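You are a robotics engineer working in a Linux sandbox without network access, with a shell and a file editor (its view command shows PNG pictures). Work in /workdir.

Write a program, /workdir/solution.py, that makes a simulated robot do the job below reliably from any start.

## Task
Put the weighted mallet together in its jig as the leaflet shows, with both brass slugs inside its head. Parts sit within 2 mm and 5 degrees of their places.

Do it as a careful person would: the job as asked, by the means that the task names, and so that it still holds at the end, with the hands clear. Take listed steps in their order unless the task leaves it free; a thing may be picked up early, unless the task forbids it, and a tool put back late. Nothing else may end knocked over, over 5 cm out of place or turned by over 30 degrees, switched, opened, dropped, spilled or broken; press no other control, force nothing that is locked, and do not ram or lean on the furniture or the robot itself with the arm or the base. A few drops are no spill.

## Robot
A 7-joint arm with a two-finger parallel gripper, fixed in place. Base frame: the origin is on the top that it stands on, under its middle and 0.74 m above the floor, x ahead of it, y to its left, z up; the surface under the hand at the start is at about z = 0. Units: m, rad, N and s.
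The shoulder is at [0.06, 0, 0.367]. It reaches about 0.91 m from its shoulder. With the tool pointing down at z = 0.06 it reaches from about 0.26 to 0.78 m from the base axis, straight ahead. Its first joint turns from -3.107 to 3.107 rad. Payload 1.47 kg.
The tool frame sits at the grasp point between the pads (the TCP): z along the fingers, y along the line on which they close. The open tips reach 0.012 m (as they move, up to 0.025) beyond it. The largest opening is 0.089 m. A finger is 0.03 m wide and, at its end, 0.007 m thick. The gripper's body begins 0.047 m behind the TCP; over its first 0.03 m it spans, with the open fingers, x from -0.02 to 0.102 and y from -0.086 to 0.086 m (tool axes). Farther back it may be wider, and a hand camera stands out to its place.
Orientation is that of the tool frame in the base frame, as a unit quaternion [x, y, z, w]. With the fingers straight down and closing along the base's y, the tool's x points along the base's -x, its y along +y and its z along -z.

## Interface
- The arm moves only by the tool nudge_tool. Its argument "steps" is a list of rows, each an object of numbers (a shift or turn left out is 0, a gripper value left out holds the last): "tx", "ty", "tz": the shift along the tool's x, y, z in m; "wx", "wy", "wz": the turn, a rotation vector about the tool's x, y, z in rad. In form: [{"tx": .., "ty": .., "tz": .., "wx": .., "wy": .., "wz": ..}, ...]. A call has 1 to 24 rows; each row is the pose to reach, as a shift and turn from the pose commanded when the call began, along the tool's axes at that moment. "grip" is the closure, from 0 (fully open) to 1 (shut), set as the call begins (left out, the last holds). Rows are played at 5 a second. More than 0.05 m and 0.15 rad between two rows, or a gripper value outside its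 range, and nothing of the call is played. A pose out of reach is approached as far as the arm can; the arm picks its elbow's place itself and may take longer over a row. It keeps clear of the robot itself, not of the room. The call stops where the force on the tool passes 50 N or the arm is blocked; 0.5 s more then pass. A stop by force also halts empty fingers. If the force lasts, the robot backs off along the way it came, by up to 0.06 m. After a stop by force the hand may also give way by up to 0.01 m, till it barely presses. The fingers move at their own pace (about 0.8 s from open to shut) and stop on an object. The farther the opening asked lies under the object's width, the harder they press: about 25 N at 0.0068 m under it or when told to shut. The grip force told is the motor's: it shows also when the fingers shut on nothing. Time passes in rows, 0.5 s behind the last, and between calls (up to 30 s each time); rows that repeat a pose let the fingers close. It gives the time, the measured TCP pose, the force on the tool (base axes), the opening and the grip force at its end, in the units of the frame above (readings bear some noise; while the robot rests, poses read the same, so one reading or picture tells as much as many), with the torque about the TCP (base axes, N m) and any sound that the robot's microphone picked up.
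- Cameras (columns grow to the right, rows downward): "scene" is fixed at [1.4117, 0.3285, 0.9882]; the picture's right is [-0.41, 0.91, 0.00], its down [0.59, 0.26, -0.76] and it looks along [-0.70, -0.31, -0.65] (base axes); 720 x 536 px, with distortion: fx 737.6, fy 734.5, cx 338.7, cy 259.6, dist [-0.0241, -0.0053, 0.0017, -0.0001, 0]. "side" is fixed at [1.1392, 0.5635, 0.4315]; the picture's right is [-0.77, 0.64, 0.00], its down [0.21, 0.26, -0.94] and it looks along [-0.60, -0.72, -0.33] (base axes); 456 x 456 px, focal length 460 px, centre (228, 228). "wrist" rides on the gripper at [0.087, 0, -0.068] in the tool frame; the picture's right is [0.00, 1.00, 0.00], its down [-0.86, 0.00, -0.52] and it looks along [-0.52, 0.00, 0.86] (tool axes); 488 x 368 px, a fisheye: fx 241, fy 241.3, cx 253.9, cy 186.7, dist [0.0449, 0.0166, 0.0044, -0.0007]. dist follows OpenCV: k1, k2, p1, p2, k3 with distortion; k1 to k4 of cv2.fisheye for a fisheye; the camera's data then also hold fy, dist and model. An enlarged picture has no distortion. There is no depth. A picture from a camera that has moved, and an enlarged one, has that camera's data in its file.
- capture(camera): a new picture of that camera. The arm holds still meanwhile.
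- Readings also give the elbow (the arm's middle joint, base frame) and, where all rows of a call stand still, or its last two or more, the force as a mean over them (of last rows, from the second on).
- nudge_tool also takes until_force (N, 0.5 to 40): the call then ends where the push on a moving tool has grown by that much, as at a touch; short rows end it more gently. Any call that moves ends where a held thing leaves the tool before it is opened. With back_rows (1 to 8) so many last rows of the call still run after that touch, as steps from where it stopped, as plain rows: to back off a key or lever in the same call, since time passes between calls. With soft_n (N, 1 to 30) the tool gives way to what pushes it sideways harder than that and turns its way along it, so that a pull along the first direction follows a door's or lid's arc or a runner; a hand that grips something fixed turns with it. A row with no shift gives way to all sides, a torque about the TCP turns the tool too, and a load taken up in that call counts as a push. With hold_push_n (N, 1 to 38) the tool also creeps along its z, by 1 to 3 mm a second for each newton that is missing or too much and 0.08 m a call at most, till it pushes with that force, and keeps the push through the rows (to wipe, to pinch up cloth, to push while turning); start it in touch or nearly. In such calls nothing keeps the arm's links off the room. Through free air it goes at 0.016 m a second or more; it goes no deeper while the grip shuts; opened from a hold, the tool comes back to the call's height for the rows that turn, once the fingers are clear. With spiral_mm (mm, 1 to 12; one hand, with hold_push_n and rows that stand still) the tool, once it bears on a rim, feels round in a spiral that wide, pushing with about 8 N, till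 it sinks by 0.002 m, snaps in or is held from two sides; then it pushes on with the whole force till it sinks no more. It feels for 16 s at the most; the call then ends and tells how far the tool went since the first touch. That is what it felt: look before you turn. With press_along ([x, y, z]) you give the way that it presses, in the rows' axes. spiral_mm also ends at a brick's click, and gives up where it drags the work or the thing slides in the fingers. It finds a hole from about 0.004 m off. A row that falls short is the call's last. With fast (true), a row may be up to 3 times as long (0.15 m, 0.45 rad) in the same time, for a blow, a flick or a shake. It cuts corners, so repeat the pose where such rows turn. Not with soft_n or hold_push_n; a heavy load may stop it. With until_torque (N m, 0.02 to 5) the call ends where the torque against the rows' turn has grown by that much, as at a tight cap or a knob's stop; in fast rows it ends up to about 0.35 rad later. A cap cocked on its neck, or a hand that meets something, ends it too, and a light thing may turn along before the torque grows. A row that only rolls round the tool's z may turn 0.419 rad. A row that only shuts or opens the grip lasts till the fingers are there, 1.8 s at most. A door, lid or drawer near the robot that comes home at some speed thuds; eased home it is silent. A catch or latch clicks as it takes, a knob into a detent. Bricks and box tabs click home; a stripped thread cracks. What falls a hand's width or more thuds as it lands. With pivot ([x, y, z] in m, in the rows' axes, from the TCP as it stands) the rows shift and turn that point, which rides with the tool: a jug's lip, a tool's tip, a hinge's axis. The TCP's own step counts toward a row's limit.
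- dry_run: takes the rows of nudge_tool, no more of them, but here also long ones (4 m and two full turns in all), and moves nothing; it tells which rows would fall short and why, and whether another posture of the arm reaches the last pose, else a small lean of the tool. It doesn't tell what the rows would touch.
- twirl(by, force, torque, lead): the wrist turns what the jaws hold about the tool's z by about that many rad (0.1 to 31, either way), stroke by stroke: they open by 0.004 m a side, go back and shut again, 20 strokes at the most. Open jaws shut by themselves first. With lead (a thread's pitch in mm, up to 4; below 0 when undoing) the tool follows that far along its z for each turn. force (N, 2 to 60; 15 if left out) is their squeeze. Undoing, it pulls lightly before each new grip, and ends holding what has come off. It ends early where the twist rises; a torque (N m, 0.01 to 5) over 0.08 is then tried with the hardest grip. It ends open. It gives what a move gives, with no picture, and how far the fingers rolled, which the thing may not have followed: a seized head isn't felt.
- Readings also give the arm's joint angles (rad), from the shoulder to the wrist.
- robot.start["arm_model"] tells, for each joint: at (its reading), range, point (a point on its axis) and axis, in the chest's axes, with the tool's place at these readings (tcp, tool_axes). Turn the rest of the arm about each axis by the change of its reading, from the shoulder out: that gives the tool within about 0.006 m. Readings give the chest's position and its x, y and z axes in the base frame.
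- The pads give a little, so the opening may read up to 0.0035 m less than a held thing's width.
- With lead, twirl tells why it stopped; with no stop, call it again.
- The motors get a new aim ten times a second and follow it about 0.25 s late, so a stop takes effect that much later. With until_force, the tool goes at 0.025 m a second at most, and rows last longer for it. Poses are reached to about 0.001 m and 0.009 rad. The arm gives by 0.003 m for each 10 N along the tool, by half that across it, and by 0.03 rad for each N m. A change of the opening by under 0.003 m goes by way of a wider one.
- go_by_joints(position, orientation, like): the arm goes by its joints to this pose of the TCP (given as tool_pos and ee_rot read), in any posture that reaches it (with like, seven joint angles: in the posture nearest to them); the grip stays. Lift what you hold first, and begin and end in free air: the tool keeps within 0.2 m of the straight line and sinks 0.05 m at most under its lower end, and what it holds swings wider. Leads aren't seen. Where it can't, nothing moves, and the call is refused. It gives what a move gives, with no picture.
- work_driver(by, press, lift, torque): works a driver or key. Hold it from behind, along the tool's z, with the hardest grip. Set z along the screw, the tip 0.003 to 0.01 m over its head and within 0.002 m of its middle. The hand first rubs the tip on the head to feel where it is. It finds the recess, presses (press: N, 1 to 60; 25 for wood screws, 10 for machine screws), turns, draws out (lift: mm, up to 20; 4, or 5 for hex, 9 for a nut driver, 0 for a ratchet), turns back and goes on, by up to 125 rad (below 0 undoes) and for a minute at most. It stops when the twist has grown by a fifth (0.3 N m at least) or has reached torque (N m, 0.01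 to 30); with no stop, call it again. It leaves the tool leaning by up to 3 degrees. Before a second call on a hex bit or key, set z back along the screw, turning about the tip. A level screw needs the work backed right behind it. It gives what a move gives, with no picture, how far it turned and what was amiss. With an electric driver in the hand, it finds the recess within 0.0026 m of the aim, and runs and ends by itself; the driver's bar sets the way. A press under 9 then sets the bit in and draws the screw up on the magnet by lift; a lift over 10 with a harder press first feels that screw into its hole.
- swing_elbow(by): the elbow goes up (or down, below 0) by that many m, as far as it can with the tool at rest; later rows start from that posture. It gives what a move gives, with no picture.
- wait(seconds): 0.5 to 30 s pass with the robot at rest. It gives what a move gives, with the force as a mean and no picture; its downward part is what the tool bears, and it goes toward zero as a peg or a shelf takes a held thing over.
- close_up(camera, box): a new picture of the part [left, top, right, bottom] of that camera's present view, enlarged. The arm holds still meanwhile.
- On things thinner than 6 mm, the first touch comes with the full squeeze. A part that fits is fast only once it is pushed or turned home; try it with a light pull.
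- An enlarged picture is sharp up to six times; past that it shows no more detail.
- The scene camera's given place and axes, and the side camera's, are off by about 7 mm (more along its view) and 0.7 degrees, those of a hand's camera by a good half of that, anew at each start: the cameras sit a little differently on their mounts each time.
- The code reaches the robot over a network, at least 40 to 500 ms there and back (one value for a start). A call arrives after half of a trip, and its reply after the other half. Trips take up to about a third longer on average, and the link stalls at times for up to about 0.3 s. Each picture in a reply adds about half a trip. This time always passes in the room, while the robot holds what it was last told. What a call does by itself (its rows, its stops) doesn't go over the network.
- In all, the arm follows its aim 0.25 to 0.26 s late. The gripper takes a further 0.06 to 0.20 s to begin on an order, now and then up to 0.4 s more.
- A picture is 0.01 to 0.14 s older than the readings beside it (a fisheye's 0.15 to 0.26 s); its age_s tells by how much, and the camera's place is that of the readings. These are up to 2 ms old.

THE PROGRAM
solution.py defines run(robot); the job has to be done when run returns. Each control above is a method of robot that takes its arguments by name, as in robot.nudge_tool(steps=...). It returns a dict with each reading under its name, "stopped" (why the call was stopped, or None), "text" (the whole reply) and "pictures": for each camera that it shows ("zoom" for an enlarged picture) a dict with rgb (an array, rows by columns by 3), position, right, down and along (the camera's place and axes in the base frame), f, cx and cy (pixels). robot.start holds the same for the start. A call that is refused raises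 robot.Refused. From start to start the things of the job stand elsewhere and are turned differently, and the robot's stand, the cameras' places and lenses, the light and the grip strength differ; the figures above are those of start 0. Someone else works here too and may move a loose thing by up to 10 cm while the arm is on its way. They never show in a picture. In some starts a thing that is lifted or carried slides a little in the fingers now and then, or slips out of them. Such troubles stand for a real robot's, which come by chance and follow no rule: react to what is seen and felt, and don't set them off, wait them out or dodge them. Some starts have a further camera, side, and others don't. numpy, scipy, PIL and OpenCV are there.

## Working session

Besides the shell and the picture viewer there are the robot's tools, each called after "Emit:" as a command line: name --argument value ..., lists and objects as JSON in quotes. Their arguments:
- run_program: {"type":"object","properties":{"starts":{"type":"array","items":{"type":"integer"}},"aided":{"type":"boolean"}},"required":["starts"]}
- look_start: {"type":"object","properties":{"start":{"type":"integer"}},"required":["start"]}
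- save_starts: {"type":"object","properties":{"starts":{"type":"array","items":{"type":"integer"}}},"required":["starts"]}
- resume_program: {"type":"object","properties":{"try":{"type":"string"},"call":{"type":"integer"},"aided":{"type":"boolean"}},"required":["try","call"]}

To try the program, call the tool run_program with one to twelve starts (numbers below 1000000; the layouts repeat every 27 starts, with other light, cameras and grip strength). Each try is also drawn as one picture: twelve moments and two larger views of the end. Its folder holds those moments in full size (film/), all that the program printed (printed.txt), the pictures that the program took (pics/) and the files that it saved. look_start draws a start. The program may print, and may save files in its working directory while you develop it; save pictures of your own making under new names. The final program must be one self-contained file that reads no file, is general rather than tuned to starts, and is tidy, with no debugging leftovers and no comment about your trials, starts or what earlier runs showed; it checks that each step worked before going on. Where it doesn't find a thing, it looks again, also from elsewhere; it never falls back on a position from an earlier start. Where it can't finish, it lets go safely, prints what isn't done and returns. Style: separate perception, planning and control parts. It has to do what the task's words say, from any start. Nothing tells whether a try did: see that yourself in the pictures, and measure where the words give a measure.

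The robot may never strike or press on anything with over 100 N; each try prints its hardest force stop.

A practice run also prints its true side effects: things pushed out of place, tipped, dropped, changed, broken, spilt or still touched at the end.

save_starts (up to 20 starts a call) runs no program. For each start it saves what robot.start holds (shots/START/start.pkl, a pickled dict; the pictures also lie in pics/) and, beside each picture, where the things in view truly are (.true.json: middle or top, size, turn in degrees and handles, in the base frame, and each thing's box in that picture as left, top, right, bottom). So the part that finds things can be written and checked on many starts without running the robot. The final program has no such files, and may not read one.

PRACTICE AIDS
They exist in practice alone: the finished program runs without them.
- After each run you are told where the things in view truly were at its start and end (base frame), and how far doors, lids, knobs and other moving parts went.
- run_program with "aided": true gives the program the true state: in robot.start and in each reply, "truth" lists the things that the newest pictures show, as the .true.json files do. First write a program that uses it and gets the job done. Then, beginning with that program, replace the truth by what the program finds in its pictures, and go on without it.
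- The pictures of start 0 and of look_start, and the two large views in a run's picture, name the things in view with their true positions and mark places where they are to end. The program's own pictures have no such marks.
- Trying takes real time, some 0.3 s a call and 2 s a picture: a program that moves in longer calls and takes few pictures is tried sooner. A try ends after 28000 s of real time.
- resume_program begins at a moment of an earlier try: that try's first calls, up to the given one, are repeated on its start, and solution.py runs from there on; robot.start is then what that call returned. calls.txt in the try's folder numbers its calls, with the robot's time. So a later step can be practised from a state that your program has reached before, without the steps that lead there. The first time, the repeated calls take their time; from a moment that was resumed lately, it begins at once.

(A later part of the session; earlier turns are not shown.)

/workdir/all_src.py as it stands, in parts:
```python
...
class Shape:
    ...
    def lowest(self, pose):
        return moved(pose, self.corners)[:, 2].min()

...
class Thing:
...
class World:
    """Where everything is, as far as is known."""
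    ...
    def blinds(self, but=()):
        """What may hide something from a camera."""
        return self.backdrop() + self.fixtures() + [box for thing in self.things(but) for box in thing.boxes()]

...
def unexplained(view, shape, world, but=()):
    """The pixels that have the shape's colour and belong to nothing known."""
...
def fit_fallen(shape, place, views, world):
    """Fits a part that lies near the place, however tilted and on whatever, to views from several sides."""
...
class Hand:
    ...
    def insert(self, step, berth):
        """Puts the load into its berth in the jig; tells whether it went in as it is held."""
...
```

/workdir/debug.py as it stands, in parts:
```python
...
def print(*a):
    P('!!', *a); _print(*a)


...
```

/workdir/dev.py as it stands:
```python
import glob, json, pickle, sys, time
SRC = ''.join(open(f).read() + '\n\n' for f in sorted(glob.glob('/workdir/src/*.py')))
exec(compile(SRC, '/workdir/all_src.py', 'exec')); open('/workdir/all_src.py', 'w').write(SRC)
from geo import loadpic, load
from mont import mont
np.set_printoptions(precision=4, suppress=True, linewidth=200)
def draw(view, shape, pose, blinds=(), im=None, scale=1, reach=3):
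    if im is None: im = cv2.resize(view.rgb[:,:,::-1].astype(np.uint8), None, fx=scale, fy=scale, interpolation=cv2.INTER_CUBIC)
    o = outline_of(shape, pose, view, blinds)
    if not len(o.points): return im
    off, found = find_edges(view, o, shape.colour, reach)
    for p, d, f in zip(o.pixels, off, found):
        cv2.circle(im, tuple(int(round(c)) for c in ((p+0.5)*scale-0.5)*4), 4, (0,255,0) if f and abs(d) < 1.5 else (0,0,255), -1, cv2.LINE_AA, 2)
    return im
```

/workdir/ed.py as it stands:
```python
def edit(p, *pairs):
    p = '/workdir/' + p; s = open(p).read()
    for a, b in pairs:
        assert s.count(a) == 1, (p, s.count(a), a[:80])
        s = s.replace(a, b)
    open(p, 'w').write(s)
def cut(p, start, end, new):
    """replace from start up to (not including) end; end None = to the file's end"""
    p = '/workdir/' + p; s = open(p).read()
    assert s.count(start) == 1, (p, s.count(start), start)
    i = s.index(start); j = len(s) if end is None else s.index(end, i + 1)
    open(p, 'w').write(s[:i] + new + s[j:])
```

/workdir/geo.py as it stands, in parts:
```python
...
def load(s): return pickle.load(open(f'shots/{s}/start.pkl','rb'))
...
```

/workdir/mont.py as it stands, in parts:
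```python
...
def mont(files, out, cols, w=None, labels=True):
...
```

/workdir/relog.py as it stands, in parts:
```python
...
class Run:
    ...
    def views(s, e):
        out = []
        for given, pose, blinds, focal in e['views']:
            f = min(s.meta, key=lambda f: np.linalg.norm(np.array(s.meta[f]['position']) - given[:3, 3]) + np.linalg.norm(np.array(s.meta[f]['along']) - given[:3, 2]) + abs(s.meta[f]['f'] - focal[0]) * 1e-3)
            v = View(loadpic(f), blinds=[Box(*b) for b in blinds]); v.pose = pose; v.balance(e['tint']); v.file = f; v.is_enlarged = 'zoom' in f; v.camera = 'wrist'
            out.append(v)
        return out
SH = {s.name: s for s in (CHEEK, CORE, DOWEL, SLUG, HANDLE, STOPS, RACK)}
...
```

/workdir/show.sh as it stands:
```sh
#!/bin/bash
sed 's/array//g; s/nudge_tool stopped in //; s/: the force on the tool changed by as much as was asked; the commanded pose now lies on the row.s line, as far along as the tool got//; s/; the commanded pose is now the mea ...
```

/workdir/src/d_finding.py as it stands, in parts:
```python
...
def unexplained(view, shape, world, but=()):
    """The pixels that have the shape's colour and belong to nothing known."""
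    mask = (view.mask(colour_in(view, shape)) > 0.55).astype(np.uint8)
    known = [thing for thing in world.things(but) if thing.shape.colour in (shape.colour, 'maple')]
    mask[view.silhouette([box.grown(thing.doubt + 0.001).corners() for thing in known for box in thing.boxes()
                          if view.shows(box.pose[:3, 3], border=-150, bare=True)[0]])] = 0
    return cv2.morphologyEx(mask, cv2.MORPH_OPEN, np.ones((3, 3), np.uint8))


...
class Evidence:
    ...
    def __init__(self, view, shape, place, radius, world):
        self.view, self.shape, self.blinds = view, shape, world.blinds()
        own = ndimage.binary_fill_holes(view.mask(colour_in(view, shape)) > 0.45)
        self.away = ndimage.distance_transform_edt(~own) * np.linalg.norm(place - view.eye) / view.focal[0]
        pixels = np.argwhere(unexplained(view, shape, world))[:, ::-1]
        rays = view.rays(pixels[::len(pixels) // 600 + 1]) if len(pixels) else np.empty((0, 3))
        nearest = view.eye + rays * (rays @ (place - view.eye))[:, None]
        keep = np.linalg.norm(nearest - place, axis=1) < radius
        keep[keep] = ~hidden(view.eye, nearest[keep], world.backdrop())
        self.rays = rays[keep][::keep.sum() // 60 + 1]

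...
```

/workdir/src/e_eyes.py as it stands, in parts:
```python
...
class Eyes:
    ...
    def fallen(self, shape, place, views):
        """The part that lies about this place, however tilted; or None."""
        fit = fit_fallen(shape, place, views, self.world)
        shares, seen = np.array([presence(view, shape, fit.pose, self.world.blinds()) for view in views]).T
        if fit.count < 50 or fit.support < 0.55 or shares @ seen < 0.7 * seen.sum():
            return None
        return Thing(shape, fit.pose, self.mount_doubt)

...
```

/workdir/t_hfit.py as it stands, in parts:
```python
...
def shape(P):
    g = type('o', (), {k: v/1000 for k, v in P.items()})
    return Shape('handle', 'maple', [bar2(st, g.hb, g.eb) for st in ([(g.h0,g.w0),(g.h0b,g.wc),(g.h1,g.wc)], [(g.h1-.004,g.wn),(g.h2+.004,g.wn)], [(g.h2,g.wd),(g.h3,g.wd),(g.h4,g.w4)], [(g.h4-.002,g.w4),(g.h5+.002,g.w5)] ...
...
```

View /workdir/runs/017_start8/film.png

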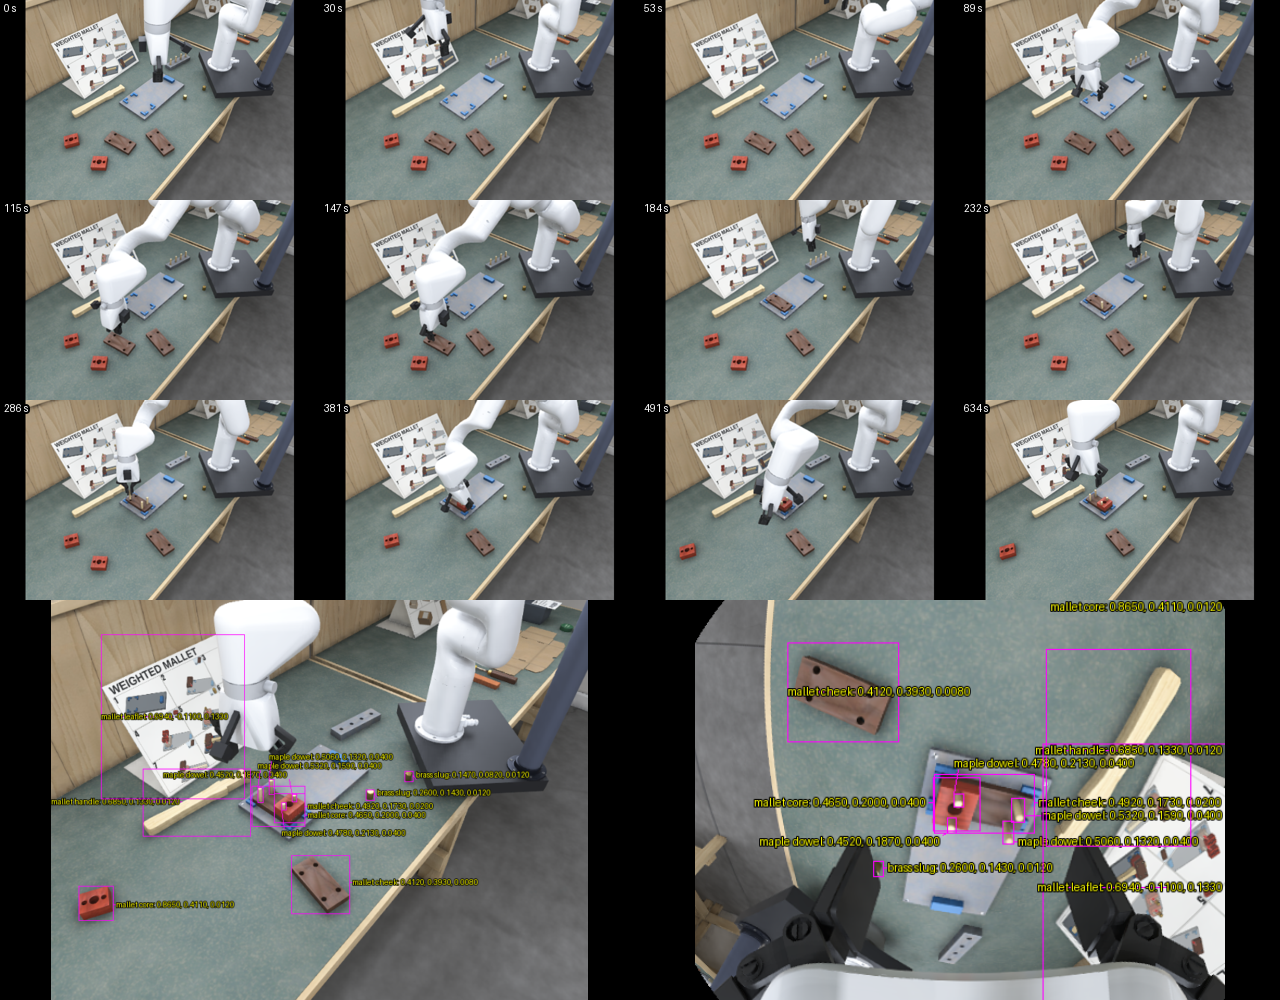

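```bash
cd /workdir && cat > t_fal.py <<'E'
from relog import *
def world_from(e):
    w = World(); w.jig, w.leaflet, w.wall = e['fix']; w.cruise_level = 0.072; w.backdrop_doubt = 0.008
    for name, pose, doubt, built in e['things']:
        t = Thing(SH[name], pose, doubt)
        if name == 'rack': w.rack = t
        else: (w.built if built else w.loose).append(t)
    return w
if __name__ == '__main__':
    R = Run(sys.argv[1]); ims = []
    for e in R.log:
        if e['tag'] == 'fallen' and e['n'] in [int(a) for a in sys.argv[2:]]:
            w = world_from(e); vs = R.views(e); sh = SH[e['shape']]; f = fit_fallen(sh, e['guess'][:3, 3], vs, w)
            print(e['n'], 'known', [t.shape.name for t in w.loose], 'place', e['guess'][:3, 3], 'fit', f.pose[:3, 3], '%.2f' % f.support, f.count)
            for v in vs[:4]:
                im = draw(v, sh, f.pose, w.blinds()); m = unexplained(v, sh, w) > 0; im[m & ~ndimage.binary_erosion(m)] = (255, 0, 255); ims.append(im)
            while len(ims) % 4: ims.append(ims[0] * 0)
    mont(ims, 'v/tv.png', 4, 330)
E
python3 t_fal.py 017_start16 355 550 336; ./show.sh 017_start16 150 | sed -n '26,37p;93,112p' | grep -v seated
```

```text
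336 known ['cheek', 'core', 'slug', 'slug', 'handle'] place [ 0.2673 -0.0348  0.005 ] fit [ 0.2567 -0.0287  0.019 ] 0.09 174
355 known ['cheek', 'core', 'slug', 'slug', 'handle'] place [0.2405 0.0102 0.005 ] fit [0.2858 0.0455 0.005 ] 0.27 207
550 known ['cheek', 'core', 'slug', 'slug', 'handle', 'core'] place [0.2709 0.0033 0.005 ] fit [0.3081 0.0517 0.005 ] 0.77 161
114 138s suspects wrist dowel 0.31 0.053
284 407s held sup 0.78 n 118 -1.4 0. 0.3 -1.6 e -0. 0.7 -1.5
287 409s held sup 0.84 n 118 0.2 0.3 -0. 0.8 e -0.1 -0.2 -0.4
289 413s release at -19. 38.7 39.3 F 0.7 -0.2 -0.9
298 425s suspects wrist dowel 0.309 0.048 0.267 -0.035 0.24 0.01
311 438s fallen dowel False sup 0.22 n 157 jig 161. -335.1 -2. tilt 85 e 2.6 60.2 -7. true tilt 90 cpu 5.5
316 452s fallen dowel False sup 0.51 n 235 jig 158.3 -333.8 -2. tilt 88 e 5.2 58.9 -7. true tilt 90 cpu 6.1
331 475s fallen dowel False sup 0.10 n 159 jig 209.9 -199.4 18.1 tilt 81 e -46.8 -75.3 13.1 true tilt 90 cpu 3.9
336 487s fallen dowel False sup 0.09 n 174 jig 214.3 -195. 19. tilt 82 e -51.3 -79.7 14. true tilt 90 cpu 4.8
351 510s fallen dowel False sup 0.28 n 157 jig 183.3 -269.9 5. tilt 90 e -20. -4.9 0. true tilt 90 cpu 3.7
355 518s fallen dowel False sup 0.27 n 207 jig 185.5 -269.3 5. tilt 90 e -22.2 -5.5 0. true tilt 90 cpu 5.8
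358 527s suspects wrist dowel 0.31 0.053 0.256 -0.066 0.229 -0.026 0.226 -0.014
372 543s fallen dowel False sup 0.15 n 140 jig 198. -189. 22.8 tilt 81 e -35. -85.8 17.8 true tilt 90 cpu 5.0
377 553s fallen dowel False sup 0.12 n 239 jig 201.4 -202.7 29.1 tilt 79 e -38.3 -72.1 24.1 true tilt 90 cpu 6.2
392 576s fallen dowel False sup 0.16 n 208 jig 241.4 -233.8 43.2 tilt 33 e -78.2 -40.8 38.2 true tilt 90 cpu 6.2
399 590s fallen dowel False sup 0.11 n 181 jig 221.2 -213.8 30.3 tilt 11 e -58.1 -60.9 25.3 true tilt 90 cpu 6.4
401 590s scan scene cpu 2.6 +core0.806 -0.24 e-8.4 -1. 0. 
401 590s suspects scene dowel 0.295 0.053 0.571 -0.336
415 619s fallen dowel False sup 0.00 n 0 jig -100.9 110.9 5. tilt 0 e 81.9 -72.7 -35. true tilt 0 cpu 0.4
419 624s fallen dowel False sup 0.00 n 0 jig -112. 194.9 13. tilt 81 e 92.7 -156.7 -27. true tilt 0 cpu 5.2
```

View /workdir/v/tv.png

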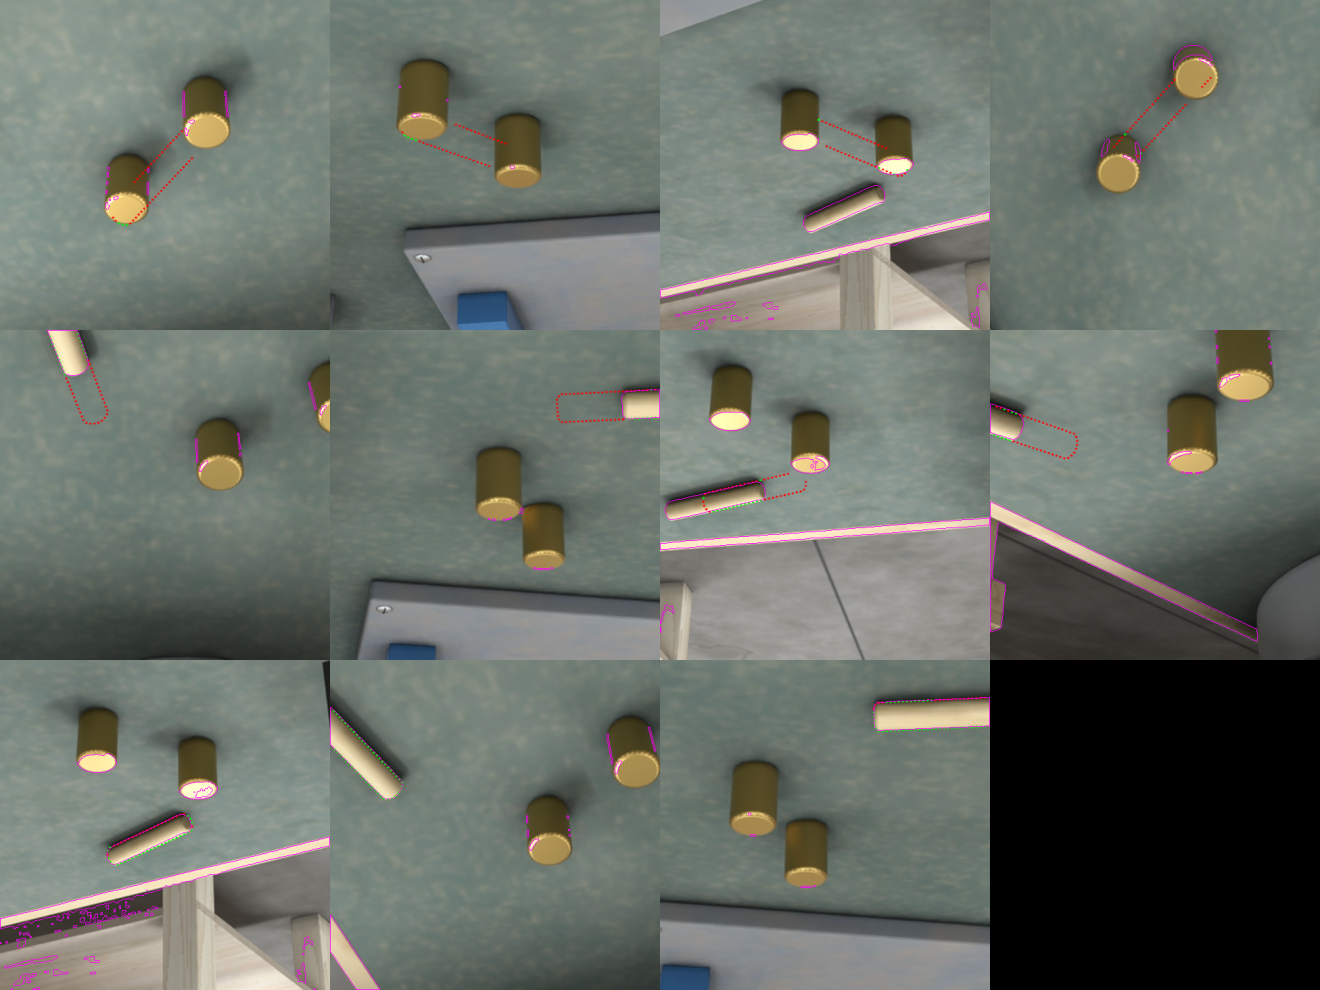

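```bash
cd /workdir && cat > /tmp/e4.py <<'E'
import sys; sys.path.insert(0, '/workdir')
from ed import *
edit('src/d_finding.py',
("if thing.shape.colour in (shape.colour, 'maple')]", "if thing.shape.colour in (shape.colour, 'maple', 'brass')]"),
('''        self.away = ndimage.distance_transform_edt(~own) * np.linalg.norm(place - view.eye) / view.focal[0]
        pixels = np.argwhere(unexplained(view, shape, world))[:, ::-1]
''', '''        pixel_size = np.linalg.norm(place - view.eye) / view.focal[0]
        self.away = ndimage.distance_transform_edt(~own) * pixel_size
        _, labels, sizes, _ = cv2.connectedComponentsWithStats(unexplained(view, shape, world))
        is_small = np.hypot(sizes[:, 2], sizes[:, 3]) * pixel_size < 1.3 * np.linalg.norm(shape.size) + 0.01
        pixels = np.argwhere((labels > 0) & is_small[labels])[:, ::-1]
'''))
edit('src/e_eyes.py', ('''        if fit.count < 50 or fit.support < 0.55 or shares @ seen < 0.7 * seen.sum():
''', '''        if fit.count < 50 or fit.support < 0.55 or shares @ seen < 0.7 * seen.sum() or shape.lowest(fit.pose) < -0.0025:
'''))
E
python3 /tmp/e4.py; cat > t_fal2.py <<'E'
from t_fal import *
for d in sorted(glob.glob(f'runs/{sys.argv[1]}_start*')):
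    log = pickle.load(open(d + '/log.pkl', 'rb'))
    if not any(e['tag'] == 'fallen' for e in log): continue
    R = Run(d[5:])
    for e in R.log:
        if e['tag'] != 'fallen': continue
        w = world_from(e); vs = R.views(e); sh = SH[e['shape']]; place = e['guess'][:3, 3]
        ts = [t for t in e['truth'] if t['name'].endswith(sh.name) and min([np.linalg.norm(t['centre'] - o.position) for o in w.loose + w.built] + [1]) > 0.006]
        if not ts: continue
        t = min(ts, key=lambda t: np.linalg.norm(t['centre'] - place)); off = np.linalg.norm((t['centre'] - place)[:2])
        if off > 0.04 + sh.size.max() / 4: continue
        f = fit_fallen(sh, place, vs, w)
        print(d[5:], e['n'], sh.name, len(vs), 'off %.0f' % (off * 1e3), 'old err %.1f' % (np.linalg.norm(e['pose'][:3, 3] - t['centre']) * 1e3), 'new err %.1f sup %.2f n %d low %.1f' % (np.linalg.norm(f.pose[:3, 3] - t['centre']) * 1e3, f.support, f.count, sh.lowest(f.pose) * 1e3))
E
python3 t_fal2.py '01[67]'
```

```text
016_start11 81 cheek 3 off 31 old err 1.0 new err 1.0 sup 0.89 n 294 low 0.0
016_start11 312 slug 3 off 6 old err 0.8 new err 0.8 sup 0.94 n 176 low -0.0
016_start4 78 cheek 3 off 3 old err 1.1 new err 1.1 sup 0.96 n 399 low -0.1
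016_start8 98 cheek 3 off 5 old err 1.1 new err 1.1 sup 0.84 n 406 low -0.2
017_start12 219 core 3 off 2 old err 0.4 new err 0.4 sup 0.83 n 715 low 0.0
017_start12 397 slug 3 off 3 old err 0.8 new err 0.8 sup 0.86 n 171 low 0.0
017_start13 401 handle 3 off 13 old err 0.7 new err 0.7 sup 0.99 n 304 low 27.5
017_start16 127 dowel 3 off 3 old err 59.7 new err 0.7 sup 0.69 n 213 low 0.0
017_start16 132 dowel 4 off 3 old err 60.6 new err 0.7 sup 0.76 n 284 low 0.0
017_start16 269 dowel 3 off 6 old err 0.7 new err 0.7 sup 0.96 n 209 low 0.0
017_start16 311 dowel 3 off 3 old err 60.7 new err 30.8 sup 0.09 n 190 low -4.3
017_start16 316 dowel 4 off 3 old err 59.6 new err 0.5 sup 0.61 n 285 low 0.0
017_start17 218 core 3 off 11 old err 0.8 new err 0.8 sup 0.86 n 596 low 0.0
017_start19 139 dowel 3 off 25 old err 1.1 new err 1.1 sup 0.88 n 232 low 28.0
017_start19 352 slug 3 off 3 old err 0.3 new err 0.3 sup 0.92 n 179 low 0.0
017_start19 447 handle 3 off 9 old err 1.4 new err 1.4 sup 0.89 n 316 low -0.1
017_start2 217 core 3 off 2 old err 0.5 new err 0.5 sup 0.69 n 663 low -0.0
017_start6 101 dowel 3 off 2 old err 0.4 new err 0.4 sup 0.98 n 199 low -0.0
017_start6 340 handle 3 off 24 old err 0.7 new err 0.7 sup 0.91 n 318 low -0.0
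017_start6 405 cheek 3 off 12 old err 0.5 new err 0.5 sup 0.95 n 595 low -0.0
017_start8 88 cheek 3 off 4 old err 0.6 new err 0.6 sup 1.00 n 580 low -0.0
```

```bash
cd /workdir && cat build.sh && wc -l src/*.py && cat src/i_job.py
```

```text
#!/bin/bash
# build.sh [final]
cd /workdir; python3 - "$1" <<'P'
import glob, sys
s = '\n\n\n'.join(open(f).read().strip('\n') for f in sorted(glob.glob('src/*.py'))) + '\n'
if sys.argv[1] != 'final': s += open('debug.py').read().replace('DROPS = 0.0', 'DROPS = ' + (sys.argv[1] or '0'))
compile(s, 'solution.py', 'exec'); open('solution.py', 'w').write(s); print(s.count('\n'), 'lines')
P
python3 -m pyflakes solution.py 2>/dev/null | head
   168 src/a_geometry.py
   243 src/b_models.py
   270 src/c_vision.py
   375 src/d_finding.py
   244 src/e_eyes.py
   167 src/f_kinematics.py
   316 src/g_planning.py
   306 src/h_control.py
   266 src/i_job.py
  2355 total
# =============================================================================
# The job
# =============================================================================

@dataclass(eq=False)
class Step:
    """One part of the mallet."""
    name: str
    shape: Shape
    place: tuple            # in the jig's frame
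    depth: float            # how deep the hand puts it in
    force: float            # how hard it may be pushed
    mate: Shape = None      # what it joins
    drop: float = 0.0       # how far it slides on by itself
    has_room: bool = False  # its seat doesn't centre it


SIDES = (('right', -1), ('left', 1))
STEPS = [Step('lower cheek', CHEEK, (0, 0, 0.02), 0.008, 10),
         *(Step(f'{end} {side} dowel', DOWEL, (a * HOLE_X, b * HOLE_Y, 0.04), 0.016, 14, CHEEK)
           for side, b in SIDES for end, a in (('front', -1), ('rear', 1))),
         *(Step(f'{side} core', CORE, (0, b * HOLE_Y, 0.04), 0.04, 12, CHEEK) for side, b in SIDES),
         *(Step(f'{side} slug', SLUG, (0, b * HOLE_Y, 0.0395), 0.011, 10, CORE, drop=0.013) for side, b in SIDES),
         Step('handle', HANDLE, (NECK_TO_MIDDLE, 0, 0.04), 0.024, 4, has_room=True),
         Step('upper cheek', CHEEK, (0, 0, 0.06), 0.016, 15)]
TALLEST_PART = 0.068
MATE_PLAY = 0.0007


class Scout:
    """Takes the hand's camera to where it sees what is wanted."""

    def __init__(self, hand):
        self.hand, self.arm, self.eyes, self.planner, self.world = hand, hand.arm, hand.eyes, hand.planner, hand.world

    def look_at(self, point, heights, unlike=()):
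        """Goes to where the camera sees the point, turned away from the poses in unlike; gives the view or None."""
        def cost(lookout):
            turned = min([gap(lookout.pose, pose)[1] for pose in unlike] + [1.6])
            return lookout.cost + 0.6 * distance_of(self.arm.joints, lookout.joints) - 3 * turned

        for lookout in sorted(self.planner.lookouts(point, heights), key=cost)[:4]:
            with suppress(OutOfReach):
                self.hand.travel(lookout.pose, lookout.joints)
                if self.arm.opening < FULL_OPENING - 0.005:
                    self.arm.set_opening(FULL_OPENING)
                return self.eyes.wide()
        return None

    def look_round(self, point, heights, count):
        """Views of a point from several sides."""
        visited = []
        for _ in range(count):
            view = self.look_at(point, heights, visited)
            if view is None:
                return
            visited.append(self.arm.pose)
            yield view

    def survey(self):
        """Finds the jig and what stands round it, and learns how the hand's camera sits."""
        world, eyes, arm = self.world, self.eyes, self.arm
        self.hand.move([shifted(arm.pose, Z * max(0.335 - arm.pose[2, 3], 0.0))], 0.02)
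        if world.jig is None:
            self._spot_jig()
        eyes.spot_backdrop(eyes.overviews)
        views = []
        for view in self.look_round(moved(world.jig, (0.06, 0, 0.02)), (0.4, 0.45), 4):
            eyes.sight_jig(view)
            eyes.scan(eyes.corrected(view))
            views.append(view)
        eyes.overviews += [eyes.corrected(view) for view in views]
        is_plain = eyes.spot_backdrop(views + [eyes.first['scene']])
        world.backdrop_doubt, world.cruise_level = 0.008 if is_plain else 0.03, TALLEST_PART + 0.004
        for view in self.look_round(moved(world.jig, (0, 0, 0.02)), (0.19,), 3):
            eyes.sight_jig(view)
            eyes.scan(eyes.corrected(view))
        if eyes.mount_doubt > 0.002:
            raise Trouble('the jig could not be measured')

    def _spot_jig(self):
        """Finds the jig in the first pictures or, failing that, from high above the bench."""
        eyes = self.eyes
        if eyes.spot_jig(eyes.overviews):
            return
        for angle in np.array([0, 45, -45, 90, -90]) * DEG:
            view = self.look_at(moved(flat_pose(*SHOULDER[:2], 0, angle), 0.42 * X), (0.42, 0.47))
            if view and eyes.spot_jig([view, eyes.wide('scene')]):
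                return
        raise Trouble('the jig is not to be seen')

    def find(self, shape):
        """The loose parts of this shape, those nearest to the jig's head first; searches if none is known."""
        world = self.world
        if not world.loose_of(shape):
            places = [thing.position for thing in world.gone if thing.shape is shape]
            self.search(shape, places[-1] if places else world.jig[:3, 3])
        return sorted(world.loose_of(shape), key=lambda thing: np.linalg.norm(thing.position - world.jig[:3, 3]))

    def search(self, shape, start):
        """Looks for one more part of this shape, first about the start and then all over the bench."""
        world, eyes = self.world, self.eyes
        missing, examined = world.missing(shape), []
        for view in self._sweep(start * (1, 1, 0) + Z * 0.015, 0.3 if shape is HANDLE else 0.25):
            eyes.scan(view)
            for place in eyes.suspects(shape, view)[:3]:
                if world.missing(shape) == missing and all(np.linalg.norm(place - other) > 0.03 for other in examined):
                    examined.append(place)
                    self.examine(shape, place)
            if world.missing(shape) < missing:
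                return
        raise Trouble(f'the {shape.name} is not to be seen')

    def _sweep(self, start, height):
        """Views of the start from two sides, those of the fixed cameras, and then views of the rest of the bench."""
        unseen = self.eyes.bench_points()
        views = itertools.chain(self.look_round(start, (height, height + 0.08), 2),
                                (self.eyes.wide(camera) for camera in self.eyes.first if camera != 'wrist'))
        for _ in range(40):
            view = next(views, None)
            if view is None and len(unseen):
                point = unseen[np.linalg.norm(unseen - start, axis=1).argmin()]
                unseen = unseen[np.linalg.norm(unseen - point, axis=1) > 0.05]
                view = self.look_at(point, (0.25, 0.33))
            if view and len(unseen):
                is_close = np.linalg.norm(unseen - view.eye, axis=1) < 0.45
                unseen = unseen[~(is_close & view.shows(unseen, self.world.blinds(), border=25))]
            if view:
                yield view

    def examine(self, shape, place):
        """Looks from several sides at what may be a part; if it is one, it is entered."""
        views = []
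        for _ in self.look_round(place, (0.25, 0.32) if shape is HANDLE else (0.19, 0.26), 4):
            views += filter(None, [self.eyes.around(shape, place)])
            thing = self.eyes.fallen(shape, place, views) if len(views) > 2 else None
            if thing:
                self.world.loose.append(thing)
                return


class Job:
    def __init__(self, robot):
        self.world, arm = World(), Arm(robot)
        kinematics = Kinematics(robot.start)
        self.eyes = Eyes(robot, arm, kinematics, self.world)
        self.planner = Planner(kinematics, self.world)
        self.hand = Hand(arm, self.eyes, self.planner, self.world)
        self.scout = Scout(self.hand)
        self.done = {}          # for each step that is done, its part

    def run(self):
        self.persist('jig', self.scout.survey, tries=3)
        for step in STEPS:
            self.persist(step.name, lambda: self.build(step))

    def persist(self, name, action, tries=10):
        for _ in range(tries):
            try:
                self.hand.back_out()
                return action()
            except Trouble as trouble:
                print(f'{name}: {trouble}')
        raise Trouble(f'gave up on the {name}')

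    def finish(self):
        """Leaves the hand empty and clear of the work."""
        with suppress(Trouble):
            self.persist('hand', self._clear_hand, tries=3)
        left = [step.name for step in STEPS if step not in self.done]
        print(f'Not done: {", ".join(left)}.' if left else 'The mallet is put together.')

    def _clear_hand(self):
        if self.hand.load:
            self.hand.lay_aside()
        if self.world.jig is not None:
            self.scout.look_at(moved(self.world.jig, (0.06, 0, 0.02)), (0.3, 0.4))

    def seat_of(self, step):
        return self.world.jig @ pose_of(step.place)

    def berth_of(self, step):
        """Where the hand lets go of a part: at its seat, moved by as much as its mate was seen to be."""
        leads = [thing.position - self.seat_of(other)[:3, 3] for other, thing in self.done.items()
                 if other.shape is step.mate and other.place[1] * step.place[1] >= 0]
        lead = np.clip(sum(leads, np.zeros(3)), -MATE_PLAY, MATE_PLAY) * (1, 1, 0)
        return Berth(shifted(self.seat_of(step), lead + Z * step.drop), step.depth + ENTRY_GAP)

    def build(self, step):
        """Puts one part in, and ends only when it has been seen to be home."""
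        if self.world.fallen:
            self.account_for(self.world.fallen, step)
        if step in self.done:
            return
        berth = self.berth_of(step)
        if not self.hand.load:
            self.fetch(step.shape, berth)
        if not self.hand.insert(step, berth):
            self.hand.lay_aside()
            raise Trouble(f'the {step.shape.name} does not go in as it is held')
        if not self.confirm(step):
            self.world.fallen = Thing(step.shape, self.seat_of(step))
            raise Trouble(f'the {step.shape.name} is not seen to be home')

    def confirm(self, step):
        """Looks whether a step's part is home; if so, the step is done."""
        pose = self.eyes.seated(step.shape, self.seat_of(step))
        if pose is not None:
            self.enter(step, Thing(step.shape, pose))
        return pose is not None

    def enter(self, step, thing):
        self.done[step], self.world.fallen = thing, None
        self.world.built.append(thing)

    def account_for(self, fallen, step):
        """Finds a part that has left the hand: in a seat that is open to it, or else lying somewhere."""
        world, shape = self.world, fallen.shape
        alike = itertools.takewhile(lambda other: other.shape is shape, STEPS[STEPS.index(step):])
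        near = [other for other in alike if other not in self.done and gap(self.seat_of(other), fallen.pose)[0] < 0.13]
        if near:
            middle = np.mean([self.seat_of(other)[:3, 3] for other in near], 0)
            for _ in self.scout.look_round(middle, (0.17, 0.22), 3):
                if any(self.confirm(other) for other in near):
                    return
        known = world.loose_of(shape)
        self.scout.search(shape, fallen.position)
        world.fallen = None
        thing = next(thing for thing in world.loose_of(shape) if thing not in known)
        for other in near:
            if is_home(shape, thing.pose, self.seat_of(other)):
                world.loose.remove(thing)
                self.enter(other, thing)

    def fetch(self, shape, berth):
        """Ends with a part of this shape in the hand, held so that it can be put down at the berth."""
        for _ in range(6):
            thing, pick, spot = self.choose(shape, berth)
            if self.hand.take(thing, pick):
                if not spot:
                    return
                if not self.hand.put_down(spot):
                    self.hand.lay_aside()
        raise Trouble(f'the {shape.name} could not be taken')

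    def choose(self, shape, berth):
        """A part, the way to take it, and the spot on which it has to be taken anew, if it has."""
        for thing in self.scout.find(shape):
            plan, spot = self.planner.move(thing, berth), None
            if not plan:
                plan, spot = self.planner.detour(thing, berth, self.eyes.is_bench)
            if plan:
                return thing, plan[0], spot
        self.planner.barred.clear()
        self.world.forget(self.scout.find(shape)[0])
        raise Trouble(f'there is no way to take the {shape.name}')


def run(robot):
    job = Job(robot)
    try:
        job.run()
    except Trouble as trouble:
        print(f'Stopped: {trouble}.')
    finally:
        job.finish()
```

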